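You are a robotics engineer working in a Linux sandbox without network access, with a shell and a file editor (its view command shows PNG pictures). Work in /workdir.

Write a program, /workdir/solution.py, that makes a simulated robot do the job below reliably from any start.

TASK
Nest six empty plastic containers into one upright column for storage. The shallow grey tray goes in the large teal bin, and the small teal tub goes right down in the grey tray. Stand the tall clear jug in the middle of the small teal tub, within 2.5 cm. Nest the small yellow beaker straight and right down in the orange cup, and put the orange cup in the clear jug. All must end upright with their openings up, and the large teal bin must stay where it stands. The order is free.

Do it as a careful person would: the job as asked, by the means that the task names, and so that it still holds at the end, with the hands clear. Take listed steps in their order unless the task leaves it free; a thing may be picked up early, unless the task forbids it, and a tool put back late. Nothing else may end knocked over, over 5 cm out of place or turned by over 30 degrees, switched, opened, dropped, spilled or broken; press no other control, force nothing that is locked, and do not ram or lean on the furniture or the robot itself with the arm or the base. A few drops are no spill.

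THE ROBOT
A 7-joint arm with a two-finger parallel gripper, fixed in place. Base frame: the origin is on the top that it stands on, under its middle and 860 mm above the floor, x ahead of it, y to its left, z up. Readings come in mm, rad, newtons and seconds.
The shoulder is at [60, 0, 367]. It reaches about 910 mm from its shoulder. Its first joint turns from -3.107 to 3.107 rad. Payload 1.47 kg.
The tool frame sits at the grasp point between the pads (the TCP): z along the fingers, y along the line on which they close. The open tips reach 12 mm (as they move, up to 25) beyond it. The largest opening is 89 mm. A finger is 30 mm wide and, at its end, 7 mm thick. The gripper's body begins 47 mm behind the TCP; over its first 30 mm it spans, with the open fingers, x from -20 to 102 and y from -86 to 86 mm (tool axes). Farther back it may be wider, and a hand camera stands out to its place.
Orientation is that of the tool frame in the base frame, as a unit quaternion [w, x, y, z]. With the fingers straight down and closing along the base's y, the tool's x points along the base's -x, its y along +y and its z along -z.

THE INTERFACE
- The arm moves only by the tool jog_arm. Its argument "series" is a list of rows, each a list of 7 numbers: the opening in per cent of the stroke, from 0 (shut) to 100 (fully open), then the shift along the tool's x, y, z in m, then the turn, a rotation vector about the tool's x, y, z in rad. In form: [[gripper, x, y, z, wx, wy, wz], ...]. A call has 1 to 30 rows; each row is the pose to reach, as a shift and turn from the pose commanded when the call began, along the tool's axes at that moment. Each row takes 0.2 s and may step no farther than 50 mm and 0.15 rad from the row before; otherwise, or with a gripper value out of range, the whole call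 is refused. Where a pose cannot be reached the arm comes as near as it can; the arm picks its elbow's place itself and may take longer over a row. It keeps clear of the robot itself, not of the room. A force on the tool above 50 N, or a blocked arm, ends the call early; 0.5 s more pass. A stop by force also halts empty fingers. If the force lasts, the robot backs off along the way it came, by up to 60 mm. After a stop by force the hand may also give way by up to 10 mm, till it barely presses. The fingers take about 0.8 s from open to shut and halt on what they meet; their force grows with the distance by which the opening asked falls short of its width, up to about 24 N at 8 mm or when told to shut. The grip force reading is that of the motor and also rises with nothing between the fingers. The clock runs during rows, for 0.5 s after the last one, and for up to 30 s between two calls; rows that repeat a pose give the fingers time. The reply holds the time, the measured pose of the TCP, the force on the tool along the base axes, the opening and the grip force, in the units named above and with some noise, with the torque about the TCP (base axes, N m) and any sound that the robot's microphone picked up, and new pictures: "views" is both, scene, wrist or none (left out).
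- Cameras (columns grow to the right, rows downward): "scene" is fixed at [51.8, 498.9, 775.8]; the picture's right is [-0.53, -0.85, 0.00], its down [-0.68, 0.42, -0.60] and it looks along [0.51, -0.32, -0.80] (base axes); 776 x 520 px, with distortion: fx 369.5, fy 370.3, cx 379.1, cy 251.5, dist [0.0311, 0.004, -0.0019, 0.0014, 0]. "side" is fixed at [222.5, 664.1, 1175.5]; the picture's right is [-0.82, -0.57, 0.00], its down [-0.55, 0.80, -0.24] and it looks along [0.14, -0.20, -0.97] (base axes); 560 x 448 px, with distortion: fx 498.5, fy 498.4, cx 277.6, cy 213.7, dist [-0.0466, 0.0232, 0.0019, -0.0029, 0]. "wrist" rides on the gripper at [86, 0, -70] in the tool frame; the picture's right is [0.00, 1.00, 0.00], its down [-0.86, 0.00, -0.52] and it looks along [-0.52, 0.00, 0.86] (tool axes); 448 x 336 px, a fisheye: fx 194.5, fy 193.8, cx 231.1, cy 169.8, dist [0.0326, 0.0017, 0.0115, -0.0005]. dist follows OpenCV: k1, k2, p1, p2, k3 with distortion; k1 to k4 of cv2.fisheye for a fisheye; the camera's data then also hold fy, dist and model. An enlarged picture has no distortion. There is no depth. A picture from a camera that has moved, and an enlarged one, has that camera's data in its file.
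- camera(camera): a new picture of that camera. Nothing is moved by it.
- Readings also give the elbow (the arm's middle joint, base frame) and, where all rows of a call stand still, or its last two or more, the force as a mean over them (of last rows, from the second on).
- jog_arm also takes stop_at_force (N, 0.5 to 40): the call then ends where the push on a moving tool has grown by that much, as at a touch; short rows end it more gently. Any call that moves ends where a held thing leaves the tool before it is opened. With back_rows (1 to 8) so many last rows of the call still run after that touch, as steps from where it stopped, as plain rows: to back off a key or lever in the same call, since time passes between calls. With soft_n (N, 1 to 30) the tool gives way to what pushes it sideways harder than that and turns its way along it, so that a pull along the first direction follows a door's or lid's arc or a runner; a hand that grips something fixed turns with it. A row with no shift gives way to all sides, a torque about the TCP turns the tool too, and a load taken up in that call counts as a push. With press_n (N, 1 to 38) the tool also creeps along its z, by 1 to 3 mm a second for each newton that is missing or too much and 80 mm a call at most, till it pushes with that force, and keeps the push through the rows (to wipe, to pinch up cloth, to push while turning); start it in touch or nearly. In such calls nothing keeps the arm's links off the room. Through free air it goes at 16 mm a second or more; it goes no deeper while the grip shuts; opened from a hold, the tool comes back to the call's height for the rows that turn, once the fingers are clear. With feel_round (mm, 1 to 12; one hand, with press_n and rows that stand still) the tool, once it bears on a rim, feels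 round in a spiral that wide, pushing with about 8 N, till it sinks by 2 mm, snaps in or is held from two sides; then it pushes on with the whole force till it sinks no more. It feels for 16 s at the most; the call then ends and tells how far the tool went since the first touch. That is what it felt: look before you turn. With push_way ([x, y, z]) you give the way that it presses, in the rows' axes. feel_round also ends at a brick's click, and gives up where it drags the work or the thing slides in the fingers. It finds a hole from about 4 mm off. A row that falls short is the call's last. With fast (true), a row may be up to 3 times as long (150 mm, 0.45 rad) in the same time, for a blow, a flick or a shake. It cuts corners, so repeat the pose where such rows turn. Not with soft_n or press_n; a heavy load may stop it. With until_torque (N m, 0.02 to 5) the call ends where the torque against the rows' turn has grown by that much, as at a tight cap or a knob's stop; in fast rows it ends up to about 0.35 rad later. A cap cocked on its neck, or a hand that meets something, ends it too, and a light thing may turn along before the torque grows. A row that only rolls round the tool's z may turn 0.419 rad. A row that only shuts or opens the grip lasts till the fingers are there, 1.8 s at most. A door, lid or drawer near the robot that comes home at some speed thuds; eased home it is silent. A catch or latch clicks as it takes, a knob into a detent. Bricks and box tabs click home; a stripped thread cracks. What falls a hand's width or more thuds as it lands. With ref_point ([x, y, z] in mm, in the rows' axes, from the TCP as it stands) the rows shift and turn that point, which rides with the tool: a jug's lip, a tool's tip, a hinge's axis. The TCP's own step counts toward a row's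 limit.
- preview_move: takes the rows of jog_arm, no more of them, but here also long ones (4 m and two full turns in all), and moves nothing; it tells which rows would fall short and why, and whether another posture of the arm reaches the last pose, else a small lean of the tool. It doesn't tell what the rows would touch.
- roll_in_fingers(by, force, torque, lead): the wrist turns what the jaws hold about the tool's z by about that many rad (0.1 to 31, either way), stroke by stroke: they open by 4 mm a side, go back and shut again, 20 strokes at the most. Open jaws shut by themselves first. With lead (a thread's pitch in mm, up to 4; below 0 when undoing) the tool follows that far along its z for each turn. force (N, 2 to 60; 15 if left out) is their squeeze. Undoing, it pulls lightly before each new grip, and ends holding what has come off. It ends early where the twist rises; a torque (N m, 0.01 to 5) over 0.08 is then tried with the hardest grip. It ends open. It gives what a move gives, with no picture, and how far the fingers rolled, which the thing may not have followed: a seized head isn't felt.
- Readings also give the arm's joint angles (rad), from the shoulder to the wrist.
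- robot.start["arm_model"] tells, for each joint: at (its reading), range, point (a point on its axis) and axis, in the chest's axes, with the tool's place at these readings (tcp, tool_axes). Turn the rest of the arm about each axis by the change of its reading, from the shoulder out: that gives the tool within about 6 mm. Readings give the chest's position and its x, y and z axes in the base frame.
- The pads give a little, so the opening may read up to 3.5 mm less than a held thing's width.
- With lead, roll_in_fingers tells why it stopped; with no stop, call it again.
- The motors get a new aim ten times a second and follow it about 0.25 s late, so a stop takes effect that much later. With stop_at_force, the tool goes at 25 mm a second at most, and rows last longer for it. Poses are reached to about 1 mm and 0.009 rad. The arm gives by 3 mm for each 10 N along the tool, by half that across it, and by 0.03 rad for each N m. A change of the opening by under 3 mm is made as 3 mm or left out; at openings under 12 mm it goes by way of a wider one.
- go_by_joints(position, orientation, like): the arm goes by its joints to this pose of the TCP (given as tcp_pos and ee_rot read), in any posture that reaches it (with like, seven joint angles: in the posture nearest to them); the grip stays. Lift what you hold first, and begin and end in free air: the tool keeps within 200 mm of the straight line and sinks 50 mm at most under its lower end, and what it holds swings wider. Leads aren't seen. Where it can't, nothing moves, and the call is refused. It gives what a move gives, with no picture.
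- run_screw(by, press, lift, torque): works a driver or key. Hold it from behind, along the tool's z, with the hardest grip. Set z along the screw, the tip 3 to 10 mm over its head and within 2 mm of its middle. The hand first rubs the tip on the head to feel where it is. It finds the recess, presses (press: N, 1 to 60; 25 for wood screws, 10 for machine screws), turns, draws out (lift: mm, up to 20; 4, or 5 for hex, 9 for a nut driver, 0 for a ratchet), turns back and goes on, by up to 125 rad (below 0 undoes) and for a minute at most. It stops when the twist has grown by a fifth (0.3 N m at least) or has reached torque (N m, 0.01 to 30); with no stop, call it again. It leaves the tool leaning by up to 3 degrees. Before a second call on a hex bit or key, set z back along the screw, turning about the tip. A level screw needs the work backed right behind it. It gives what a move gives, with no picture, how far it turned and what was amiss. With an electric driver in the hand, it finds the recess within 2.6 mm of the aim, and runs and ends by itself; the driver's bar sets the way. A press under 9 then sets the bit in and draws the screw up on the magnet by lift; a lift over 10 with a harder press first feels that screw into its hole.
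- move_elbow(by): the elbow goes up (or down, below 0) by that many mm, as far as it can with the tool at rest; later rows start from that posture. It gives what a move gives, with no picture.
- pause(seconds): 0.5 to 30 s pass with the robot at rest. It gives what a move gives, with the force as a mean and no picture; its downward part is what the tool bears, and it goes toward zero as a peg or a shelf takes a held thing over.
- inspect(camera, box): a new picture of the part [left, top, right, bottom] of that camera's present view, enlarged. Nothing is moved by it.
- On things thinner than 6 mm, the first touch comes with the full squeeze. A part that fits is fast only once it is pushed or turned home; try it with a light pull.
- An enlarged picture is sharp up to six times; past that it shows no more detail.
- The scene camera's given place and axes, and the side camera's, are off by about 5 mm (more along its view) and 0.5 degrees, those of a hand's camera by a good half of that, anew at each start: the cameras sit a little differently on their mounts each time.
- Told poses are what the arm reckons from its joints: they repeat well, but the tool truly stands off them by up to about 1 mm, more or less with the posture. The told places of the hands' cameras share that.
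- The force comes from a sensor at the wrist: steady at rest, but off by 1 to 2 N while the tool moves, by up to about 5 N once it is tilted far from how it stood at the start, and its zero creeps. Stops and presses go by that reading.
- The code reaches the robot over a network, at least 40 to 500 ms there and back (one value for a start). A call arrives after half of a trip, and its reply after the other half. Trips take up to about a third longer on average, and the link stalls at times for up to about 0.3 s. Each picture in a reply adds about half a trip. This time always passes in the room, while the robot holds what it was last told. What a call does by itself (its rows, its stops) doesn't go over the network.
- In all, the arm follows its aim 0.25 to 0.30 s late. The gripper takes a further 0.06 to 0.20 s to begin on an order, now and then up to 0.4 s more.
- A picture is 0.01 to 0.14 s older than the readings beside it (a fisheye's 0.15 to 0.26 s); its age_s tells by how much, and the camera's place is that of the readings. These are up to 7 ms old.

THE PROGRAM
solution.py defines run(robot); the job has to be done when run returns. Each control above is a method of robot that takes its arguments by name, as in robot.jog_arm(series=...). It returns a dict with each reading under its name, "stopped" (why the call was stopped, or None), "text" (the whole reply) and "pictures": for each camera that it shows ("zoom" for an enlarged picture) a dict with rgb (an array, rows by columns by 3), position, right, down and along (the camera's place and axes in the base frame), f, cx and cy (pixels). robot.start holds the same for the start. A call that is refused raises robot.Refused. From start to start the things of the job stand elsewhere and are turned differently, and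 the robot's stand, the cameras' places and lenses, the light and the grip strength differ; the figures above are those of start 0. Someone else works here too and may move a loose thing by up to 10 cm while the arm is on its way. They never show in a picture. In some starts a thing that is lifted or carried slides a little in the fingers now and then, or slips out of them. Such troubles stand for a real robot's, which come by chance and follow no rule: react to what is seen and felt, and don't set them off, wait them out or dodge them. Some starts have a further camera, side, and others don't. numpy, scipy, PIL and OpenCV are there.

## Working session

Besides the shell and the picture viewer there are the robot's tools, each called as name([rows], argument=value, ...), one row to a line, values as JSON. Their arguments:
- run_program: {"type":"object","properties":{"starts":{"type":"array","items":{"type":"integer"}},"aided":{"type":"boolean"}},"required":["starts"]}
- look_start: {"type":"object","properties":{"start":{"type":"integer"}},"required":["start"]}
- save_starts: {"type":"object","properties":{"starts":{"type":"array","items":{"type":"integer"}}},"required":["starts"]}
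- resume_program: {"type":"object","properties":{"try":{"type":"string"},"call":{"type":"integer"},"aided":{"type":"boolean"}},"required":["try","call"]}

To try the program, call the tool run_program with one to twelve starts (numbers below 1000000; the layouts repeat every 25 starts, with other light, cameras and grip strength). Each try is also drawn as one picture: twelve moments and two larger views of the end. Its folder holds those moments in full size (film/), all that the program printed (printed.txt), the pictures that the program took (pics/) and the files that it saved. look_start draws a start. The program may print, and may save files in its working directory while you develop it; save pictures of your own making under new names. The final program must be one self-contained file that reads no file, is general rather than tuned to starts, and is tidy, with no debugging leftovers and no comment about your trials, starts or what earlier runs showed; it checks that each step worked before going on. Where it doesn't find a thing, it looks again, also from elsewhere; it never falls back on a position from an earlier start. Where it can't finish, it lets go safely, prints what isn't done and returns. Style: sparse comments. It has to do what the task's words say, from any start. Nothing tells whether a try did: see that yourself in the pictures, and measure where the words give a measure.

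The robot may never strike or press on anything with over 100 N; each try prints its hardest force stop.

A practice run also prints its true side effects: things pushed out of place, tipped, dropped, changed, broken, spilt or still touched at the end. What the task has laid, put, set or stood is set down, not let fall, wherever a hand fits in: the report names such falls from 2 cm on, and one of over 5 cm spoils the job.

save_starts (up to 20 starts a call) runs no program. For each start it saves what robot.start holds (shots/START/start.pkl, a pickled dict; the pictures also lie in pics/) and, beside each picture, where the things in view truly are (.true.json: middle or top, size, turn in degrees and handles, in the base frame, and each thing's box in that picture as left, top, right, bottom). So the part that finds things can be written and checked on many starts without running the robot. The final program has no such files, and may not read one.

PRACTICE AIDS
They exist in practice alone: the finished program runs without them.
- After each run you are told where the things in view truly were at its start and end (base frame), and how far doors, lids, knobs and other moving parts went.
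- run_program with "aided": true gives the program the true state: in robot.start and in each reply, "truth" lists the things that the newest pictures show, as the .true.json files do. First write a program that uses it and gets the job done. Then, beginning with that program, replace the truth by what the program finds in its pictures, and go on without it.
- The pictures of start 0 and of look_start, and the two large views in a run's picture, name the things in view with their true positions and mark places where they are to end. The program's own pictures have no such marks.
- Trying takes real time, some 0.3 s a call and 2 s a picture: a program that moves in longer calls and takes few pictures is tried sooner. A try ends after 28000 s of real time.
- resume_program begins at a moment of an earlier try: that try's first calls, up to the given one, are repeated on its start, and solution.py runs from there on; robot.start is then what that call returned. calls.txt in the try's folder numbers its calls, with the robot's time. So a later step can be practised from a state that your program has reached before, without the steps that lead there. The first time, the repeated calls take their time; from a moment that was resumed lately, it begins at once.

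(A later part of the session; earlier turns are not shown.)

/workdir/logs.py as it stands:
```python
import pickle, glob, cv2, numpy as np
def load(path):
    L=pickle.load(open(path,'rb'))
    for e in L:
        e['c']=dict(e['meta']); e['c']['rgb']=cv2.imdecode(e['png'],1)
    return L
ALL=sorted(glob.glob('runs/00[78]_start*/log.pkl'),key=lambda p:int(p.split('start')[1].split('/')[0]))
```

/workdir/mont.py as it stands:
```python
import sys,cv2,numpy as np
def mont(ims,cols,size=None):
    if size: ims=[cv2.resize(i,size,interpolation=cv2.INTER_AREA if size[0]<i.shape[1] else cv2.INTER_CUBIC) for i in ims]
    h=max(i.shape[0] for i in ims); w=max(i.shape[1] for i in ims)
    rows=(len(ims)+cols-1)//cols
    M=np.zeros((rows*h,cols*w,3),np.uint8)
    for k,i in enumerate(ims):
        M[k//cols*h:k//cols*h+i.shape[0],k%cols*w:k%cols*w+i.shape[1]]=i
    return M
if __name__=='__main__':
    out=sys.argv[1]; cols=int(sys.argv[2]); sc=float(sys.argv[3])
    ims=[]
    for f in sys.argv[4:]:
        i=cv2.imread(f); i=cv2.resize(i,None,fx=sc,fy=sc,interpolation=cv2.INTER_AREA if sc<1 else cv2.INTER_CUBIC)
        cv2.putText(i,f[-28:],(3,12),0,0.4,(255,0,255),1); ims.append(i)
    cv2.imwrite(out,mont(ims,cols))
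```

```bash
cd /workdir && cat src/c_vision.py src/d_arm.py
```

```text
# ---------------------------------------------------------------- seeing

# Per colour: weights on red, green and blue whose least sum is its tint, and the share of the brightness that counts.
TINTS = {
    "teal": ([[-1.0, 0.5, 0.5]], 0.20),
    "grey": ([[-0.65, 0.0, 1.0], [0.8, 0.0, -0.36]], 0.15),
    "blue": ([[-0.15, -0.85, 1.0]], -0.03),
    "orange": ([[1.0, -1.0, -0.3]], 0.15),
    "yellow": ([[-0.5, 1.5, -1.25]], 0.22),
}
# Corners of a lip's cross-section, outward from the wall and up from the rim.
BEAD = np.array([[-3.2, -1.7], [-2.7, -0.5], [-1.6, 0.0], [-0.5, -0.5], [0.0, -1.7]])
BEVEL = np.array([[-2.1, -1.3], [-1.3, 0.1], [3.1, -3.6]])
LIPS = {"cup": BEVEL, "beaker": BEVEL, "jug": np.array([[0.0, -3.6], [-0.2, -0.3], [3.3, -3.5]])}


def tint(rgb, colour):
    return (rgb @ np.float32(TINTS[colour][0]).T).min(-1)


def likeness(rgb, colour):
    share = tint(rgb, colour) / (rgb.max(-1) + 20)
    return np.clip(0.5 + (share - TINTS[colour][1]) / 0.12, 0, 1)


class View:
    """A picture with its camera. What lies outside the lens or behind these points of the hand is NaN."""

    def __init__(self, picture, mount=np.eye(4), hand=np.zeros((0, 3))):
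        self.lens = picture
        self.told = np.eye(4)
        self.told[:3] = np.column_stack([picture[key] for key in ("right", "down", "along", "position")])
        self.pose = self.told @ mount
        self.rgb = cv2.GaussianBlur(np.float32(picture["rgb"][..., :3]), (0, 0), 0.6)
        shown = np.ones(self.rgb.shape[:2], np.uint8)
        if picture.get("model") == "fisheye":
            lit = cv2.findNonZero(np.uint8(cv2.blur(self.rgb.max(-1), (5, 5)) > 12))
            shown = cv2.erode(cv2.fillConvexPoly(shown * 0, cv2.convexHull(lit), 1), np.ones((11, 11), np.uint8))
        hand = hand[(hand - self.eye) @ self.pose[:3, 2] > 30]
        for (u, v), distance in zip(self.project(hand), np.linalg.norm(hand - self.eye, axis=1)):
            cv2.circle(shown, (int(u), int(v)), int(6 * picture["f"] / distance), 0, -1)
        self.rgb[shown == 0] = np.nan

    @property
    def eye(self):
        return self.pose[:3, 3]

    def project(self, points):
        x, y, z = np.moveaxis(apply(inv(self.pose), points), -1, 0)
        k = self.lens.get("dist")
        if self.lens.get("model") == "fisheye":
            r = np.hypot(x, y) + 1e-9
            angle = np.minimum(np.arctan2(r, z), 1.7)
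            stretch = angle * np.polyval([*k[::-1], 1], angle ** 2) / r
            a, b = x * stretch, y * stretch
        else:
            a, b = x / np.maximum(z, 1e-3), y / np.maximum(z, 1e-3)
            if k is not None:
                r = np.minimum(a * a + b * b, 2.5)
                stretch = np.polyval([k[4], k[1], k[0], 1], r) + 2 * (k[2] * b + k[3] * a)
                a, b = a * stretch + k[3] * r, b * stretch + k[2] * r
        f = self.lens["f"]
        return np.stack([f * a + self.lens["cx"], self.lens.get("fy", f) * b + self.lens["cy"]], -1)

    def sample(self, points):
        """Colours at a grid of points; NaN outside the picture."""
        pixels = np.float32(np.clip(self.project(points), -10, 9999))
        return cv2.remap(self.rgb, pixels, None, cv2.INTER_LINEAR, borderValue=(np.nan,) * 3)

    def hidden(self, points, poses):
        """Which points lie behind a wall or the floor of these containers."""
        hidden = np.zeros(len(points), bool)
        for name, T in poses.items():
            shape, back = SHAPES[name], inv(T)
            start, eye = apply(back, points), apply(back, self.eye)
            low, high = (np.clip((z - start[:, 2]) / (eye[2] - start[:, 2]), 0, 1) for z in (0, shape.height))
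            t = np.linspace(low, high, 10).T[..., None]
            d = shape.outside(start[:, None] * (1 - t) + eye * t)
            hidden |= (low != high) & (d.min(1) < 4) & ((d.max(1) > -shape.wall) | (start[:, 2] < 0))
        return hidden


def outline(name, T, view, others):
    """The container's edges in view: points, the way across each from its bright side, and which are tint edges."""
    shape, up = SHAPES[name], np.array([0, 0, 1.0])
    eye = apply(inv(T), view.eye)
    foot, out = shape.ring(0, 0, max(2.5, shape.span / 25))
    section = LIPS.get(name, BEAD)
    lip = foot[:, None] + out[:, None] * section[:, :1] + up * (shape.height + section[:, 1:])

    def across(points):
        return unit(np.cross(points - eye, np.cross(up, out)))

    def beyond(a, b):
        return ((a - eye) * across(b)).sum(1)

    extent = (lip * across(lip.mean(1))[:, None]).sum(2)
    outer, inner = (lip[np.arange(len(lip)), pick(extent, 1)] for pick in (np.argmax, np.argmin))
    bottom = foot - out * (shape.taper * shape.height + 0.6) + up * 0.5
    floor = foot - out * 4.4 + up * 5.5
    backed = beyond(bottom, outer) > 1
    clear, everywhere = name == "jug", np.ones(len(foot), bool)
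    through = floor + (eye - floor) * (shape.height - FLOOR) / (eye[2] - FLOOR)
    edges = [(outer, 1, ~backed | clear, everywhere), (inner, -1, everywhere & clear, everywhere),
             (bottom, 1, everywhere, (beyond(bottom, outer) > 3) & (not clear)),
             (floor, 1, ~everywhere, (shape.outside(through) < -WALL - 4) & (not shape.round))]
    points = apply(T, np.vstack([p[shown] for p, _, _, shown in edges]))
    ways = np.vstack([sign * across(p)[shown] for p, sign, _, shown in edges]) @ T[:3, :3].T
    tinted = np.concatenate([kind[shown] for _, _, kind, shown in edges])
    keep = np.isfinite(view.sample(points[None])[0, :, 0]) & ~view.hidden(points, others)
    keep &= points[:, 2] > -20
    return points[keep], ways[keep], tinted[keep]


def contrast(view, colour, points, ways, tinted, offsets):
    """How clearly an edge of this colour shows at each offset across each expected edge."""
    along = np.cross(unit(points - view.eye), ways)
    lines = points[:, None] + ways[:, None] * offsets[:, None]
    rgb = sum(view.sample(lines + s * along[:, None]) for s in (-1, 0, 1)) / 3
    pixel = np.median(np.linalg.norm(points - view.eye, axis=1)) / view.lens["f"]
    step = offsets[1] - offsets[0]
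    width = max(0.7, 0.8 * pixel, step) / step
    taps = np.arange(-int(2.5 * width), int(2.5 * width) + 1)
    side = np.maximum(-taps, 0) * np.exp(-0.5 * (taps / width) ** 2)
    before, after = (correlate1d(rgb, w / side.sum(), axis=1, mode="nearest") for w in (side, side[::-1]))
    fall = np.where(tinted[:, None], tint(before, colour) - tint(after, colour), (before - after).mean(-1))
    level = (before + after).max(-1) / 2 + 40
    inward = int(width + 0.5)
    alike = maximum_filter1d(np.nan_to_num(likeness(before, colour)), 2 * inward + 1, origin=inward)
    return np.nan_to_num(np.maximum(fall, 0) / level), alike


class Fit:
    """A container's pose fitted to its edges in a view.

    It may shift along and turn about the axes of frame; slack says how readily, in mm at its edge.
    """

    def __init__(self, name, T, view, others, frame, slack, span):
        self.name, self.start, self.view, self.others, self.frame = name, T, view, others, frame
        self.lever = SHAPES[name].span
        self.slack, self.change = np.array(slack, float), np.zeros(6)
        self.support = self.count = 0
        while span >= 2:
            self.search(np.flatnonzero(self.slack >= 50), span)
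            self.search(np.flatnonzero((self.slack >= 10) & (self.slack < 50)), 2 * span)
            span /= 2.5
        for window in (2.0, 1.2, 1.2):
            self.refine(window)

    @property
    def pose(self):
        moved = shift(*self.change[:3]) @ turn(*self.change[3:] / self.lever)
        return self.frame @ moved @ inv(self.frame) @ self.start

    def scan(self, offsets):
        """For each edge point: a pixel's size there, how it moves with the pose, and what shows across it."""
        points, ways, tinted = outline(self.name, self.pose, self.view, self.others)
        if len(points) < 10:
            return None
        pixel = np.linalg.norm(points - self.view.eye, axis=1) / self.view.lens["f"]
        local, way = apply(inv(self.frame), points) - self.change[:3], ways @ self.frame[:3, :3]
        slopes = np.hstack([way, np.cross(local, way) / self.lever])
        return pixel, slopes, *contrast(self.view, SHAPES[self.name].colour, points, ways, tinted, offsets)

    def search(self, axes, span):
        step = max(0.4, span / 16) if self.slack[axes].max(initial=0) >= 50 else max(0.4, span / 40)
        if not len(axes) or not (scan := self.scan(step * np.arange(-40, 41))):
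            return
        _, slopes, fall, alike = scan
        merit = maximum_filter1d(alike * fall / (fall + 0.12), 3)
        grid = np.array(list(product(np.linspace(-span, span, 15), repeat=len(axes))))
        places = np.clip(np.rint(grid @ slopes[:, axes].T / step).astype(int) + 40, 0, 80)
        scores = merit[np.arange(len(merit)), places].mean(1) - 0.02 * np.linalg.norm(grid, axis=1) / span
        self.change[axes] += grid[scores.argmax()]

    def refine(self, window):
        offsets = 0.25 * np.arange(-32, 33)
        self.support = self.count = 0
        if not (scan := self.scan(offsets)):
            return
        pixel, slopes, fall, alike = scan
        width = window * np.maximum(1, pixel)
        crest = (fall >= maximum_filter1d(fall, 5)) * fall * alike
        best = (crest * np.exp(-0.5 * (offsets / width[:, None]) ** 2)).argmax(1)
        strength, miss = crest[np.arange(len(best)), best], offsets[best]
        weights = (strength / (strength + 0.1)) ** 2 / (1 + (2 * miss / width) ** 2) / (0.5 + pixel) ** 2
        self.change += np.linalg.solve(slopes.T @ (weights[:, None] * slopes) + np.diag(self.slack ** -2),
                                       slopes.T @ (weights * miss) - self.change / self.slack ** 2)
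        # Support is the share of edges found, among those that fix the least certain direction.
        found, level = (strength > 0.03) & (np.abs(miss) < 1.3 * width), slopes[:, np.flatnonzero(self.slack >= 50)[:2]]
        self.support = eigvalsh(level[found].T @ level[found] + 3 * np.eye(2), level.T @ level + 5 * np.eye(2))[0]
        self.count = len(miss)


def rim_edges(name, view, plane):
    """For each of TURNS, a map of the edges of the container's colour that face that way in this plane."""
    colour, small, large = SHAPES[name].colour, np.ones((3, 3), np.uint8), np.ones((7, 7), np.uint8)
    rgb = view.sample(plane)
    gate = cv2.erode(np.float32(np.isfinite(rgb[..., 0])), large)
    rgb = cv2.GaussianBlur(np.nan_to_num(rgb), (0, 0), 0.7)
    shade = tint(rgb, colour)
    if name == "jug":
        shade = 2 * cv2.morphologyEx(shade, cv2.MORPH_TOPHAT, large)
    else:
        gate *= cv2.dilate(cv2.erode(likeness(rgb, colour), small), large)
    gx, gy = (-cv2.Sobel(shade, cv2.CV_32F, k, 1 - k) / 4 / (rgb.max(-1) + 40) for k in (1, 0))
    size = np.hypot(gx, gy) + 1e-6
    merit = gate * size / (size + 0.1)
    facing = (np.maximum((gx * c + gy * s) / size, 0) for c, s in np.float32([np.cos(TURNS), np.sin(TURNS)]).T)
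    return np.array([cv2.dilate(merit * (f * f) * (f * f), small) for f in facing])


def candidates(name, views, centre=(500, 0), reach=(500, 900), count=3, cell=3.0):
    """The likeliest upright poses of a container in this part of the bench, best first."""
    shape = SHAPES[name]
    xs, ys = (np.arange(c - r, c + r, cell) for c, r in zip(centre, reach))
    plane = np.dstack([*np.meshgrid(xs, ys), np.full((len(ys), len(xs)), shape.height)])
    maps = sum(rim_edges(name, view, plane) for view in views)
    pad = int(shape.span / cell) + 3
    maps = np.pad([cv2.GaussianBlur(m, (0, 0), 1) for m in maps], ((0, 0), (pad, pad), (pad, pad)))
    points, normals = shape.ring(0, 3 if shape.round else 0, shape.span / 7)
    yaws = [0] if shape.round else np.arange(0, 180, 4) * DEG
    scores = np.zeros((len(yaws), len(ys), len(xs)), np.float32)
    for score, yaw in zip(scores, yaws):
        ways = np.rint((np.arctan2(normals[:, 1], normals[:, 0]) + yaw) / TURNS[1]).astype(int) % len(TURNS)
        for way, (i, j, _) in zip(ways, np.rint(apply(turn(z=yaw), points) / cell).astype(int) + pad):
            score += maps[way, j:j + len(ys), i:i + len(xs)] / len(points)
    best, found = scores.max(0), []
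    for _ in range(count):
        j, i = np.unravel_index(best.argmax(), best.shape)
        found.append(shift(xs[i], ys[j]) @ turn(z=yaws[scores[:, j, i].argmax()]))
        cv2.circle(best, (int(i), int(j)), int(25 / cell), -1, -1)
    return found

# ---------------------------------------------------------------- the arm

class Arm:
    def __init__(self, robot):
        self.robot = robot
        self.reading = robot.start
        self.aim = self.pose
        self.opening = STROKE
        self.holding = False

    @property
    def pose(self):
        w, x, y, z = self.reading["ee_rot"]
        T = shift(*self.reading["tcp_pos"])
        T[:3, :3] = Rotation.from_quat([x, y, z, w]).as_matrix()
        return T

    @property
    def width(self):
        return self.reading["gripper_width"]

    @property
    def roll(self):
        """The hand's roll, on the side of the last joint's stop where that joint is now."""
        last = self.reading["joint angles"][6]
        return wrap(roll(self.aim) + last) - last

    def send(self, poses, **options):
        """Runs through the poses, one a row; returns why the arm stopped early, if it did."""
        for first in range(0, len(poses), 30):
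            part, back = poses[first:first + 30], inv(self.aim)
            rows = [[100 * self.opening / STROKE, *((back @ T)[:3, 3] / 1000), *rotvec(back @ T)] for T in part]
            self.reading = self.robot.jog_arm(series=np.array(rows).tolist(), **options)
            stopped = self.reading["stopped"]
            # Rows count from the commanded pose, which is only known through the measured one.
            off, angle = apart(part[-1], self.pose)
            self.aim = blend(part[-1], self.pose, 1 if stopped or off > 4 or angle > 0.04 else 0.3)
            if self.holding and (self.width < 1 or "left the tool" in (stopped or "")):
                raise Dropped("it slipped out of the fingers")
            if stopped:
                return stopped
        return None

    def follow(self, legs, step=40.0):
        """Follows each leg with a soft start and stop, at up to step mm a row."""
        rows, here = [], self.aim
        for leg in legs:
            way = [here] + leg
            lengths = [max(d / step, angle / (0.0033 * step), 1e-6) for d, angle in map(apart, way, way[1:])]
            marks = np.concatenate([[0], np.cumsum(lengths)])
            speeds = [0.25, 0.6] + [1.0] * max(0, int(np.ceil(marks[-1] - 1.7))) + [0.6, 0.25]
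            for s in np.cumsum(speeds) / sum(speeds) * marks[-1]:
                k = min(np.searchsorted(marks, s, "right"), len(way) - 1) - 1
                rows.append(blend(way[k], way[k + 1], (s - marks[k]) / lengths[k]))
            here = leg[-1]
        stopped = self.send(rows + [here])
        if stopped:
            raise Trouble(stopped)
        off, angle = apart(here, self.pose)
        if off > 5 or angle > 0.05:
            raise Short("the arm fell short")

    def move(self, goal, step=25.0):
        self.follow([[goal]], step)

    def square_up(self):
        """Brings the elbow over the line of reach, where it keeps clear of the stand. The hand must be high up."""
        x, y, z, w = Rotation.from_matrix(self.aim[:3, :3]).as_quat()
        like = [polar(self.aim)[1], -0.3, 0, 2.0, 0, 1.3, 0]
        with suppress(self.robot.Refused):
            self.reading = self.robot.go_by_joints(position=self.aim[:3, 3].tolist(), orientation=[w, x, y, z], like=like)
            self.aim = self.pose

    def feel(self, goal, step=4.0, force=4.0):
        """Goes straight to the goal, unless it touches something first; returns whether it did."""
        off, angle = apart(self.aim, goal)
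        count = int(max(off / step, angle / 0.03)) + 1
        way = [blend(self.aim, goal, k / count) for k in range(1, count + 1)]
        return self.send(way, stop_at_force=force) is not None

    def jaws(self, opening):
        self.opening = float(np.clip(opening, 0, STROKE))
        self.send([self.aim] * 2)


def blend(A, B, t):
    T = A @ turn(*(t * rotvec(inv(A) @ B)))
    T[:3, 3] = (1 - t) * A[:3, 3] + t * B[:3, 3]
    return T
```

```bash
cd /workdir && cat src/e_job.py
```

```text
# ---------------------------------------------------------------- the bench

# Slack of a fit along x, y and z and about them.
STANDING = (99, 99, 15, 0.05, 0.05, 99)
ASKEW = (99, 99, 30, 30, 30, 99)
NUDGED = (99, 99, 0.3, 0.05, 0.05, 99)
PINCHED = (50, 1.5, 50, 2, 50, 2)


def upright(T):
    return shift(*T[:3, 3]) @ turn(z=heading(T))


class Bench:
    """What is known of the containers, and the looking that keeps it true."""

    def __init__(self, robot, arm):
        self.robot, self.arm = robot, arm
        self.poses = {}
        self.load = {}
        self.mount = np.eye(4)
        self.fixed = [camera for camera in ("scene", "side") if camera in robot.start["pictures"]]
        lens = robot.start["pictures"]["wrist"]
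        self.wide, self.wide_tool = View(lens), arm.pose

    def hand(self):
        return apply(self.arm.pose, hand_points(round(self.arm.width)))

    def view(self, camera="wrist"):
        picture = self.robot.camera(camera=camera)["pictures"][camera]
        return View(picture, self.mount if camera == "wrist" else np.eye(4), self.hand())

    def close_up(self, name):
        points = apply(self.wide_tool @ inv(self.arm.pose) @ self.poses[name], SHAPES[name].surface)
        pixels, size = self.wide.project(points), self.wide.rgb.shape[1::-1]
        box = np.clip([pixels.min(0) - 18, pixels.max(0) + 18], 0, size).astype(int).ravel().tolist()
        return View(self.robot.inspect(camera="wrist", box=box)["pictures"]["zoom"], self.mount, self.hand())

    def contents(self, name):
        return [n for n in SHAPES if holds(name, n, self.poses)]

    def outermost(self):
        return [n for n in self.poses if not any(holds(outer, n, self.poses) for outer in self.poses)]

    def record(self, name, T):
        """Notes a container's pose; what it holds goes with it."""
        if name in self.poses:
            turned = wrap(heading(T) - heading(self.poses[name]))
            T = T @ turn(z=-turned if SHAPES[name].round else np.pi * (abs(turned) > np.pi / 2))
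            for n in self.contents(name):
                self.poses[n] = T @ inv(self.poses[name]) @ self.poses[n]
        self.poses[name] = T

    def fit(self, name, view, slack, span, T=None):
        T = self.poses[name] if T is None else T
        others = {n: P for n, P in self.poses.items() if n != name}
        others.update({n: self.arm.pose @ P for n, P in self.load.items()})
        slack = (*slack[:5], 0.05) if SHAPES[name].round else slack
        return Fit(name, T, view, others, T @ shift(z=SHAPES[name].height), slack, span)

    def travel(self, goal, least_height=0.0):
        points = [hand_points(round(width)) for width in {self.arm.width, max(self.arm.width, self.arm.opening)}]
        points += [apply(P, SHAPES[n].surface) for n, P in self.load.items()]
        legs = safe_route(self.arm.aim, self.arm.roll, goal, np.vstack(points), self.poses, least_height)
        self.arm.follow(legs, 32 if self.load else 42)

    def look(self, name, rolled=0.0):
        """Measures a container from close above; returns the view, or None if it is not there."""
        for _ in range(3):
            before = self.poses[name]
            self.arm.opening = STROKE
            self.travel(viewpoint(name, before, self.poses, rolled), 200)
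            view = self.close_up(name)
            fit = self.fit(name, view, STANDING, 20, upright(before))
            if fit.support < 0.85 and not SHAPES[name].round:
                fit = max(fit, self.fit(name, view, ASKEW, 20), key=lambda f: f.support * f.count)
            if fit.support < 0.72 or fit.count < 60 or fit.pose[2, 3] < -15:
                return None
            self.record(name, fit.pose)
            if apart(before, self.poses[name])[0] < 15:
                break
        return view

    def station(self, azimuth, radius=380, height=450, tilt=5 * DEG):
        self.arm.opening = STROKE
        self.travel(shift(SHOULDER[0]) @ turn(z=azimuth) @ shift(radius, 0, height) @ turn(y=-tilt) @ FINGERS_DOWN, 400)

    def overview(self, azimuth):
        """Views of the bench in this direction, from two high poses of the hand and from the fixed cameras."""
        self.station(azimuth)
        self.arm.square_up()
        near = self.view()
        self.station(azimuth, 600, 430, 25 * DEG)
        return [near] + [self.view(camera) for camera in ("wrist", *self.fixed)]

    def find(self, names, azimuth):
        """Searches the bench for these containers, from further sides if need be."""
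        missing = list(names)
        for aside in (0, 0.6, -0.6):
            views = self.overview(azimuth + aside)
            guesses = {name: candidates(name, views) for name in missing}
            for name, poses in guesses.items():
                self.record(name, poses[0])
            missing = [name for name, poses in guesses.items() if not any(self.holds_up(name, T) for T in poses)]
            if not missing:
                return
        raise Lost(f"not found upright: {', '.join(missing)}")

    def holds_up(self, name, T):
        self.record(name, T)
        try:
            return self.look(name) is not None
        except NoWay:
            return False

    def survey(self):
        views = [View(picture, hand=self.hand()) for picture in self.robot.start["pictures"].values()]
        self.find(SHAPES, np.median([polar(candidates(name, views, count=1)[0])[1] for name in SHAPES]) + 0.1)
        self.calibrate()
        for T in self.poses.values():
            T[2, 3] = 0

    def calibrate(self):
        """Finds how the hand's camera sits on its mount: views of the cup from three sides have to agree."""
        for _ in range(3):
            slopes, misses = [], []
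            for rolled in (0.0, 1.6, -1.6):
                if view := self.look("cup", rolled):
                    slopes.append(np.hstack([-view.pose[:3, :3], np.eye(3, 2)]))
                    misses.append(self.poses["cup"][:3, 3])
            if len(slopes) == 3:
                answer, misfit = np.linalg.lstsq(np.vstack(slopes), np.concatenate(misses), rcond=None)[:2]
                if misfit.sum() < 12:
                    self.mount = shift(*answer[:3])
                    return
            self.confirm("cup")
        raise Lost("the hand's camera gives no consistent views of the cup")

    def confirm(self, name):
        """Measures a container and what shows of its contents afresh, searching for it if it has moved."""
        if self.look(name) is None:
            self.find([name], polar(self.poses[name])[1])

    def review(self):
        """Measures everything afresh after a trouble."""
        self.station(polar(self.arm.aim)[1])
        self.arm.square_up()
        for name in self.outermost():
            self.confirm(name)

    def spot(self, name):
        """Finds a container that has been moved a little, without travelling; returns whether it did."""
        views = [self.view(camera) for camera in ("wrist", *self.fixed)]
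        for T in candidates(name, views, self.poses[name][:2, 3], (300, 300)):
            fit = self.fit(name, views[0], STANDING, 16, T)
            if fit.support > 0.6 and fit.count > 50:
                self.record(name, fit.pose)
                return True
        return False


# ---------------------------------------------------------------- the job

class Job:
    def __init__(self, robot):
        self.arm = Arm(robot)
        self.bench = Bench(robot, self.arm)
        self.poses = self.bench.poses
        self.failed = []

    def seated(self, name, into):
        if not holds(into, name, self.poses):
            return False
        local = inv(self.poses[into]) @ self.poses[name]
        centred = name != "jug" or np.hypot(*local[:2, 3]) < 15
        return centred and local[2, 3] < FLOOR + 4 and slant(self.poses[name]) < 4 * DEG

    def unfinished(self):
        return [(name, into) for name, into in STEPS if not self.seated(name, into)]

    def rise(self):
        """Goes straight up until the fingers are clear of the containers around them."""
        here = self.arm.aim
        tops = [T[2, 3] + SHAPES[n].height for n, T in self.poses.items()
                if SHAPES[n].outside(apply(inv(T), here[:3, 3])) < 70]
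        height = max(tops, default=0) + 55 - here[2, 3]
        if height > 25:
            self.arm.follow([[shift(z=20) @ here]], 8)
        if height > 0:
            self.arm.move(shift(z=height) @ here)

    def hover(self, name, into, wary):
        """Brings the open fingers just above a grip, and makes sure that the container is still below them."""
        bench = self.bench
        grip = best_grip(name, into, self.poses, self.failed)
        if grip is None:
            raise Trouble(f"there is no way to grip the {name}")
        self.arm.opening = JAWS[name][0]
        for _ in range(3):
            bench.travel(shift(z=DEPTH[name] + 22) @ grip.tool, 190 * (self.arm.aim[2, 3] > 190))
            view, before = bench.view(), self.poses[name]
            fit = bench.fit(name, view, (99, 99, 2, 0.05, 0.05, 99), 12)
            if fit.support < 0.47 or fit.count < 40:
                raise Trouble(f"the {name} has been moved")
            bench.record(name, fit.pose)
            grip.tool = self.poses[name] @ inv(before) @ grip.tool
            if posture(grip.tool)[0] > WRIST_RANGE[1] + 3:
                raise Trouble(f"the {name} has been moved")
            if apart(before, self.poses[name])[0] < 5:
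                break
        for other in bench.outermost() if wary else []:
            if other == name or apart(self.poses[other], grip.tool)[0] > 300:
                continue
            fit = bench.fit(other, view, NUDGED, 10)
            if fit.count > 80 and fit.support < 0.15:
                raise Trouble(f"the {other} has been moved")
        return grip

    def pick(self, name, grip):
        arm, (least, most) = self.arm, JAWS[name][1]
        arm.move(shift(z=DEPTH[name] + 12) @ grip.tool)
        if arm.feel(grip.tool, 5):
            self.failed.append(grip.tool)
            raise Trouble(f"the hand touched something above the {name}")
        arm.jaws(0)
        if not least < arm.width < most:
            self.failed.append(grip.tool)
            arm.jaws(max(JAWS[name][0], arm.width + 8))
            raise Trouble(f"the fingers did not shut on the {name}")
        taken = inv(grip.hold) @ inv(self.poses[name])
        self.bench.load = {n: taken @ self.poses.pop(n) for n in [name] + self.bench.contents(name)}
        arm.holding = True
        arm.move(shift(z=25) @ arm.aim, 12)
        self.watch_load(name, self.bench.view())

    def watch_load(self, name, view):
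        """Measures how the container sits in the fingers."""
        tool, load = self.arm.pose, self.bench.load
        fit = Fit(name, tool @ load[name], view, self.poses, tool, PINCHED, 10)
        if fit.support < 0.5:
            wider = Fit(name, tool @ load[name], view, self.poses, tool, PINCHED, 25)
            fit = wider if wider.support > fit.support + 0.1 else fit
        if fit.support < 0.22:
            raise Trouble(f"the {name} sits badly in the fingers")
        slid = inv(tool) @ fit.pose @ inv(load[name])
        load.update({n: slid @ P for n, P in load.items()})

    def watch_target(self, into, view):
        """Checks that the container below is still where it was measured."""
        fit = self.bench.fit(into, view, NUDGED, 8)
        if fit.count > 60 and fit.support < 0.3:
            self.arm.move(shift(z=110) @ self.arm.aim)
            if not self.bench.spot(into):
                raise Trouble(f"the {into} has been moved")
        elif fit.count > 60 and fit.support > 0.5 and (SHAPES[into].round or apart(fit.start, fit.pose)[0] > 4):
            self.bench.record(into, fit.pose)

    def line_up(self, name, into):
        """Brings the load over its seat and corrects until both agree; returns the tool's pose at the seat."""
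        arm, shape = self.arm, SHAPES[name]
        for attempt in range(6):
            hold = inv(self.bench.load[name])
            seat = best_seat(name, into, hold, self.poses, arm.aim)[1]
            if seat is None:
                raise Trouble(f"there is no way to seat the {name}")
            top = max(apply(T, SHAPES[n].surface)[:, 2].max() for n, T in self.poses.items()
                      if n == into or holds(n, into, self.poses))
            above = shift(z=top + 14 - apply(seat, shape.surface)[:, 2].min()) @ seat @ hold
            off, angle = apart(arm.aim, above)
            if attempt and off < 4 and angle < 2 * DEG:
                arm.move(above)
                return seat @ hold
            self.bench.travel(above)
            view = self.bench.view()
            self.watch_load(name, view)
            self.watch_target(into, view)
        raise Trouble(f"the {name} does not stay in line with the {into}")

    def place(self, name, into):
        arm = self.arm
        for _ in range(3):
            goal = self.line_up(name, into)
            above = arm.aim
            if not arm.feel(shift(z=9) @ goal, 5):
                # In the jug the hand would touch first, and its knuckles need room to spread.
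                tight = name == "cup"
                if arm.feel(shift(z=-2 if tight else -5) @ goal, 2, 3) and tight:
                    arm.move(shift(z=2) @ arm.aim)
                return self.release(name)
            arm.move(above)
            view = self.bench.view()
            self.watch_load(name, view)
            self.watch_target(into, view)
        raise Trouble(f"the {name} does not go down into the {into}")

    def release(self, name, level=None):
        arm = self.arm
        self.poses.update({n: arm.pose @ P for n, P in self.bench.load.items()})
        self.bench.load, arm.holding = {}, False
        arm.jaws(max(JAWS[name][2], arm.width + 5))

    def put_back(self, name, grip):
        self.bench.travel(shift(z=30) @ grip.tool)
        self.arm.feel(shift(z=-6) @ grip.tool, 3, 3)
        self.release(name)

    def settle(self, name, level):
        """Expects a container that was let go to stand upright at this level below."""
        T = self.poses[name]
        x, y, _ = apply(T, np.array([0, 0, SHAPES[name].height / 2]))
        self.bench.record(name, shift(x, y, level) @ turn(z=heading(T)))

    def nest(self, name, into, wary):
        bench = self.bench
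        bench.confirm(into)
        bench.confirm(name)
        level = self.poses[name][2, 3]
        grip = self.hover(name, into, wary)
        try:
            try:
                self.pick(name, grip)
                self.place(name, into)
                level = self.poses[into][2, 3] + FLOOR
            except Dropped:
                raise
            except Trouble:
                if bench.load:
                    self.put_back(name, grip)
                raise
        finally:
            if bench.load:
                self.release(name)
            self.settle(name, level)
            self.rise()
        self.check(name, into)

    def check(self, name, into):
        """Measures where the container has come to stand."""
        if name not in ("beaker", "cup"):
            return self.bench.confirm(name)
        view = self.bench.look(into)
        fit = view and self.bench.fit(name, view, STANDING, 20)
        if fit and fit.support > 0.6 and fit.count > 30:
            self.bench.record(name, fit.pose)
        else:
            self.bench.find([name], polar(self.poses[name])[1])

    def run(self):
        self.bench.survey()
        tries = dict.fromkeys(STEPS, 0)
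        while steps := self.unfinished():
            name, into = step = steps[0]
            if tries[step] == 5:
                raise Lost(f"the {name} could not be put in the {into}")
            try:
                if tries[step]:
                    self.bench.review()
                if not self.seated(name, into):
                    self.nest(name, into, wary=not tries[step])
            except Trouble as trouble:
                print(f"Trying again: {trouble}.")
                self.rise()
            tries[step] += 1


def run(robot):
    job = Job(robot)
    try:
        job.run()
    except (Lost, Trouble, robot.Refused) as reason:
        print(f"Stopped: {reason}.")
    for name, into in job.unfinished():
        print(f"Not done: the {name} is not seated in the {into}.")
```

```bash
cd /workdir && cat src/z_dev.py summ.py && cat plantest.py && ls runs | tail -20
```

```text
import pickle, traceback, sys, time
TRUE={'bin':'room caddy','tray':'lotion tray','tub':'capsule tub','jug':'litre jug','cup':'measuring cup','beaker':'small beaker'}
def wrist_distance(T): return posture(T)[0]
LOG=[]; ST={'job':None,'truth':{},'depth':0,'last':None}
def say(*a):
    j=ST['job']; print('%4.0f'%(j.arm.reading['time'] if j else 0),*a,file=open('say.txt','a'))
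def brief(T): return '%s y%.0f t%.1f'%(np.round(T[:3,3],1),heading(T)/DEG,slant(T)/DEG)
def tru(n):
    t=ST['truth'].get(TRUE[n]); return ' TRUE %s y%d t%d'%(t['centre'],t['yaw'],t['tilt']) if t else ''
class Spy:
    def __init__(s,r): s.r=r; s.start=r.start; s.Refused=r.Refused
    def keep(s,o,cam):
        for t in o.get('truth') or []:
            if 'size' in t: ST['truth'][t['name']]=t
        c=list(o['pictures'].values())[0]; j=ST['job']; f=sys._getframe(3)
        tag=f.f_code.co_name+' '+str(f.f_locals.get('name',''))
        LOG.append(dict(tag=tag,cam=cam,meta={k:v for k,v in c.items() if k!='rgb'},png=cv2.imencode('.png',c['rgb'])[1],truth=o.get('truth'),tool=j.arm.pose,width=j.arm.width,poses=dict(j.poses),load=dict(j.bench.load),mount=j.bench.mount,time=j.arm.reading['time']))
        return o
    def camera(s,**k): return s.keep(s.r.camera(**k),k['camera'])
    def inspect(s,**k): return s.keep(s.r.inspect(**k),k['camera'])
    def jog_arm(s,**k):
        o=s.r.jog_arm(**k)
        if o['stopped']: say('   stop:',o['stopped'][:90],o['tcp_pos'],o['wrist_force'],o['gripper_width'],o.get('sound') or '')
        return o
    def __getattr__(s,k): return getattr(s.r,k)
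_fit=Fit.__init__
def fit_init(s,name,T,*a):
    _fit(s,name,T,*a); f=sys._getframe(1)
    while f.f_code.co_name in('fit','<genexpr>'): f=f.f_back
    P=s.pose@shift(z=SHAPES[name].height/2)
    if f.f_code.co_name=='hover' and name!=f.f_locals['name'] and (s.support>.4 or s.count<80): return
    say('  fit #%d %s %s s%.2f n%d'%(len(LOG)-1,f.f_code.co_name,name,s.support,s.count),np.round(s.change,1),brief(P),tru(name))
Fit.__init__=fit_init
def trace(cls,m,after=None):
    g=getattr(cls,m)
    def w(s,*a,**k):
        say(m,*[x for x in a if isinstance(x,(str,list))])
        try: r=g(s,*a,**k)
        except Exception as e: say('  RAISED in',m,repr(e)); raise
        if after: say('  ->',after(s,r,*a))
        return r
    setattr(cls,m,w)
trace(Arm,'square_up',lambda s,r:np.round(s.reading['joint angles'],1)); trace(Job,'nest'); trace(Job,'put_back'); trace(Bench,'find'); trace(Bench,'spot')
trace(Bench,'calibrate',lambda s,r:(np.round(s.mount[:3,3],1),np.round(rotvec(s.mount)/DEG,2)))
trace(Job,'hover',lambda s,g,*a:'grip cost %.1f roll %.0f slant %.0f/%.0f wd %.0f hold %s'%(g.cost,roll(g.tool)/DEG,slant(g.tool@FINGERS_DOWN)/DEG,slant(g.hold@FINGERS_DOWN)/DEG,wrist_distance(g.tool),np.round(g.hold[:3,3])))
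trace(Job,'pick',lambda s,r,*a:(s.arm.width,s.arm.reading['wrist_force']))
trace(Job,'line_up',lambda s,r,*a:'goal %s wd %.0f'%(np.round(r[:3,3],1),wrist_distance(r)))
trace(Job,'release',lambda s,r,n,*a:(brief(s.poses[n]),s.arm.reading['tcp_pos'],s.arm.reading['wrist_force']))
_Job=Job.__init__
def job_init(s,r): _Job(s,r); ST['job']=s
Job.__init__=job_init
_run=run
def run(robot):
    t0=time.process_time()
    try: _run(Spy(robot))
    except Exception: traceback.print_exc(file=sys.stdout); say(traceback.format_exc())
    finally:
        j=ST['job']; say('END cpu %.0f'%(time.process_time()-t0),j.unfinished(),{n:brief(T) for n,T in j.poses.items()}); pickle.dump(LOG,open('log.pkl','wb'))
import sys,glob,re
for d in sorted(glob.glob(f'runs/{sys.argv[1]}_start*'),key=lambda p:int(p.split('start')[1])):
    L=open(d+'/say.txt').read().splitlines()
    print('==',d,L[-1][:60] if 'END' in L[-1] else 'NO END')
    last=None
    for l in L:
        m=re.search(r'fit #\d+ (\w+) (\w+) s([\d.]+) n(\d+)',l)
        flag=('RAISED' in l and 'in nest' in l) or 'Traceback' in l or re.search(r' (put_back|spot|find \[)',l) or ('stop:' in l and 'as much as was asked' not in l)
        if m:
            s=float(m[3]); lim={'look':.85,'hover':.5,'watch_load':.42,'watch_target':.42,'check':.8}.get(m[1],.7)
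            if s<lim and int(m[4])>0: flag=True
            t=re.search(r'\] \[([^\]]*)\] y\S+ t(\S+) +TRUE \[([^\]]*)\] y\S+ t(\d+)',l)
            if t and float(l[:4])>36:
                a=[float(x) for x in t[1].split()]; b=[float(x) for x in t[3].split(',')]
                if max(abs(x-y) for x,y in zip(a,b))>3.6 or abs(float(t[2])-float(t[4]))>2.5: flag=True
        if flag: print(re.sub(r' +',' ',l)[:175])
import solution as S, pickle, json, glob, time, sys, numpy as np
from solution import *
TRUE={'bin':'room caddy','tray':'lotion tray','tub':'capsule tub','jug':'litre jug','cup':'measuring cup','beaker':'small beaker'}
for s in range(25):
    T={}
    for f in glob.glob(f'shots/{s}/pics/*.true.json'):
        for t in json.load(open(f))['things']: T[t['name']]=t
    poses={n:shift(*T[m]['centre'][:2])@turn(z=T[m]['yaw']*DEG) for n,m in TRUE.items()}
    out='%2d'%s; t0=time.time()
    for name,into in STEPS:
        viewpoint(name,poses[name],poses,0); viewpoint(into,poses[into],poses,0)
        g=best_grip(name,into,poses,[])
        if g is None: out+=' NONE '+name; break
        c,Tt=best_seat(name,into,g.hold,poses,g.tool)
        oth={n:P for n,P in poses.items() if n!=name and not holds(name,n,poses)}
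        out+=" | %s c%.0f+%.0f wd%.0f sl%.0f/%.0f r%.0f gap%.0f"%(name[:3],g.cost,c,wrist_distance(Tt@g.hold),slant(g.tool@FINGERS_DOWN)/DEG,slant(g.hold@FINGERS_DOWN)/DEG,roll(g.tool)/DEG,hand_clearance(g.tool,JAWS[name][0],oth))
        load=[n for n in poses if holds(name,n,poses)]
        if name in('beaker','cup'): Tt=poses[into]@shift(z=3)
        for n in load: poses[n]=Tt@inv(poses[name])@poses[n]
        poses[name]=Tt
    print(out,'%.1fs'%(time.time()-t0))
011_start33
011_start34
011_start35
011_start38
011_start39
012_start39
013_start39
014_start39
015_start31
015_start36
015_start39
015_start41
015_start42
015_start43
015_start44
015_start45
015_start46
015_start47
015_start48
015_start49
```

```bash
cd /workdir && cat runs/010_start14/say.txt | cut -c1-200 | sed -n 14,45p; sed -n 25,45p runs/010_start14/calls.txt | cut -c1-160; cat dev.py t_v.py; ls runs/010_start14 runs/010_start14/film
```

```text
  47   fit #13 look cup s0.98 n174 [ 0.2  1.1 -5.5  0.   0.  -0. ] [ 412.3 -122.6   40. ] y-0 t0.0  TRUE [412.0, -122.0, 40.0] y-177 t0
  50   fit #14 look beaker s0.97 n150 [-2.8 -1.2 -5.9  0.  -0.   0. ] [270.2  38.8  34.2] y0 t0.0  TRUE [271.0, 39.0, 35.0] y-172 t0
  50 hover beaker cup
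  53   fit #15 hover beaker s0.68 n174 [ 0.2 -0.9 -0.2  0.  -0.   0. ] [270.4  37.9  33.9] y-0 t0.0  TRUE [271.0, 39.0, 35.0] y-172 t0
  53   -> grip cost 0.5 roll 35 slant 4/4 wd 158 hold [ 1.  0. 81.]
  53 pick beaker
  61   fit #16 watch_load beaker s0.57 n106 [-0.3 -0.3  0.5 -0.1  0.1  0. ] [271.   38.2  58.4] y45 t0.6  TRUE [272.0, 39.0, 60.0] y-172 t0
  61   -> (57.1, [-0.2, 0.0, -0.5])
  61 line_up beaker cup
  61    stop: stopped in row 4: the held thing left the tool; the commanded pose is now the measured one [272.1, 39.0, 182.6] [-0.1, 0.2, 0.0] 0.0 
  63   RAISED in line_up Dropped('it slipped out of the fingers')
  63 release beaker
  65   -> ('[271.5  37.9 101.3] y45 t0.6', [272.1, 38.9, 182.6], [-0.2, -0.1, 0.0])
  65   RAISED in nest Dropped('it slipped out of the fingers')
  69   fit #17 look bin s0.96 n396 [-0.5 -0.6 -5.4  0.   0.   0.1] [700.5 201.1  30.1] y-0 t0.0  TRUE [700.0, 200.0, 30.0] y180 t0
  73   fit #18 look tray s0.91 n396 [-0.6  0.7 -6.2  0.   0.  -0. ] [905.7 -60.8  20.9] y132 t0.0  TRUE [905.0, -61.0, 20.0] y-48 t0
  76   fit #19 look tub s0.98 n390 [-0.7  1.3 -5.9  0.   0.  -0. ] [572.5 -86.3  30.7] y93 t0.0  TRUE [572.0, -86.0, 30.0] y-87 t0
  79   fit #20 look jug s0.99 n276 [-0.8 -0.6 -6.2 -0.   0.  -0. ] [420.4  59.9  74.9] y-0 t0.0  TRUE [420.0, 60.0, 75.0] y180 t0
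  81   fit #21 look cup s0.98 n174 [ 0.2 -0.2  0.2 -0.   0.   0. ] [ 412.5 -122.8   40.1] y0 t0.0  TRUE [412.0, -122.0, 40.0] y-177 t0
  84   fit #22 look beaker s0.06 n150 [ 0.4 -3.3  3.5  0.  -0.  -0. ] [273.8  35.9  37.7] y45 t0.0  TRUE [217.0, -6.0, 27.0] y137 t88
  84 find ['beaker']
  96   fit #27 look beaker s0.20 n159 [ 4.6  6.4  6.3 -0.  -0.  -0. ] [220.7  -4.2  41.3] y45 t0.0  TRUE [217.0, -6.0, 27.0] y137 t88
  98   fit #28 look beaker s0.15 n150 [-18.3   0.2   2.7  -0.    0.   -0. ] [229.9 -12.8  37.7] y45 t0.0  TRUE [217.0, -6.0, 27.0] y137 t88
 100   fit #29 look beaker s0.16 n150 [15.7  8.   4.9  0.  -0.  -0. ] [230.4 -19.2  39.9] y45 t0.0  TRUE [217.0, -6.0, 27.0] y137 t88
 112   fit #34 look beaker s0.18 n155 [ 6.4  4.6  5.7 -0.  -0.   0. ] [220.3  -4.2  40.7] y45 t0.0  TRUE [217.0, -6.0, 27.0] y137 t88
 114   fit #35 look beaker s0.16 n155 [-6.3 -9.3  4.3 -0.  -0.  -0. ] [218.1   0.9  39.3] y45 t0.0  TRUE [217.0, -6.0, 27.0] y137 t88
 116   fit #36 look beaker s0.16 n150 [17.4  6.2  4.5  0.  -0.   0. ] [229.9 -19.3  39.5] y45 t0.0  TRUE [217.0, -6.0, 27.0] y137 t88
 128   fit #41 look beaker s0.16 n150 [ 8.7  4.9  4.2 -0.   0.  -0. ] [230.7 -17.4  39.2] y45 t0.0  TRUE [217.0, -6.0, 27.0] y137 t88
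 130   fit #42 look beaker s0.05 n150 [-21.7 -12.5   1.3  -0.    0.    0. ] [245.5 -45.2  36.3] y45 t0.0  TRUE [217.0, -6.0, 27.0] y137 t88
 132   fit #43 look beaker s0.06 n160 [-21.   12.6   5.3  -0.   -0.    0. ] [183.2 -51.   40.3] y45 t0.0  TRUE [217.0, -6.0, 27.0] y137 t88
 132   RAISED in find Lost('not found upright: beaker')
 132 END cpu 9 [('beaker', 'cup'), ('cup', 'jug'), ('tray', 'bin'), ('tub', 'tray'), ('jug', 'tub')] {'bin': '[7.005e+02 2.011e+02 1.000e-01] y-0 t0.0', 'tray': '[ 9.057e+02 -6.080e+01  9.000e-01] y13
25 46.9 s jog_arm
26 47.0 s inspect
27 49.5 s jog_arm
28 49.6 s inspect
29 53.0 s jog_arm
30 53.2 s camera
31 55.0 s jog_arm
32 56.7 s jog_arm
33 58.9 s jog_arm
34 60.8 s jog_arm
35 61.0 s camera
36 62.7 s jog_arm
37 64.6 s jog_arm
38 69.1 s jog_arm
39 69.3 s inspect
40 72.6 s jog_arm
41 72.8 s inspect
42 75.9 s jog_arm
43 76.1 s inspect
44 78.8 s jog_arm
45 79.0 s inspect
from logs import *
import json, glob, time, sys
from mont import mont
for f in ('a_geom','b_plan','c_vision'):
    try: exec(compile(open(f'src/{f}.py').read(),f,'exec'))
    except FileNotFoundError: pass
TRUE={'bin':'room caddy','tray':'lotion tray','tub':'capsule tub','jug':'litre jug','cup':'measuring cup','beaker':'small beaker'}
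def tp(truth,n):
    for t in truth or []:
        if t['name']==TRUE[n] and 'size' in t: return shift(*t['centre'])@turn(z=t['yaw']*DEG)@shift(z=-t['size'][2]/2)
def tt(truth,n):
    for t in truth or []:
        if t['name']==TRUE[n] and 'size' in t: return t
def mkview(e,mount=np.eye(4)):
    return View(e['c'],mount,apply(e['tool'],hand_points(round(e['width']))) if e['cam']=='wrist' else np.zeros((0,3)))
def draw(view,name,T,others={},im=None,sc=1):
    if im is None: im=cv2.resize(np.ascontiguousarray(view.lens['rgb'][...,::-1]),None,fx=sc,fy=sc,interpolation=cv2.INTER_CUBIC)
    p,w,t=outline(name,T,view,others)
    if len(p):
      for q,kk in zip((view.project(p)+.5)*sc-.5,t): cv2.circle(im,(int(round(q[0])),int(round(q[1]))),1,(0,0,255) if kk else (255,0,255),-1)
    return im
def rest(name): return [99,99,.01,.01,.01,.01 if SHAPES[name].round else 99]

def startview(st,k):
    w,x,y,z=st['ee_rot']; T=shift(*st['tcp_pos']); T[:3,:3]=Rotation.from_quat([x,y,z,w]).as_matrix()
    return View(st['pictures'][k],np.eye(4),apply(T,hand_points(89)))
def wrist_distance(T): return posture(T)[0]
import sys
from dev import *
# usage: t_v.py run idx:name ...   draws outlines (load or pose) on logged pictures
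L=load(f'runs/{sys.argv[1]}/log.pkl'); ims=[]
for a in sys.argv[2:]:
    if '/' in a: r,a=a.split('/'); L=load(f'runs/{r}/log.pkl')
    i,n=a.split(':'); e=L[int(i)]; v=mkview(e,e['mount'] if e['cam']=='wrist' else np.eye(4))
    sc=640/v.rgb.shape[1]
    if n=='-': im=cv2.resize(np.ascontiguousarray(v.lens['rgb'][...,::-1]),None,fx=sc,fy=sc,interpolation=cv2.INTER_CUBIC)
    else:
        T=e['tool']@e['load'][n] if n in e['load'] else e['poses'][n]
        im=draw(v,n,T,{k:P for k,P in e['poses'].items() if k!=n},sc=sc)
    cv2.putText(im,a+' '+e['tag'],(3,14),0,0.5,(0,255,0),1); ims.append(im)
cv2.imwrite('v/a.png',mont(ims,2))
runs/010_start14:
calls.txt
film
film.png
log.pkl
pics
printed.txt
say.txt
solution.py

runs/010_start14/film:
00_0s.png
01_10s.png
02_24s.png
03_36s.png
04_49s.png
05_61s.png
06_81s.png
07_91s.png
08_104s.png
09_114s.png
10_123s.png
11_132s.png
```

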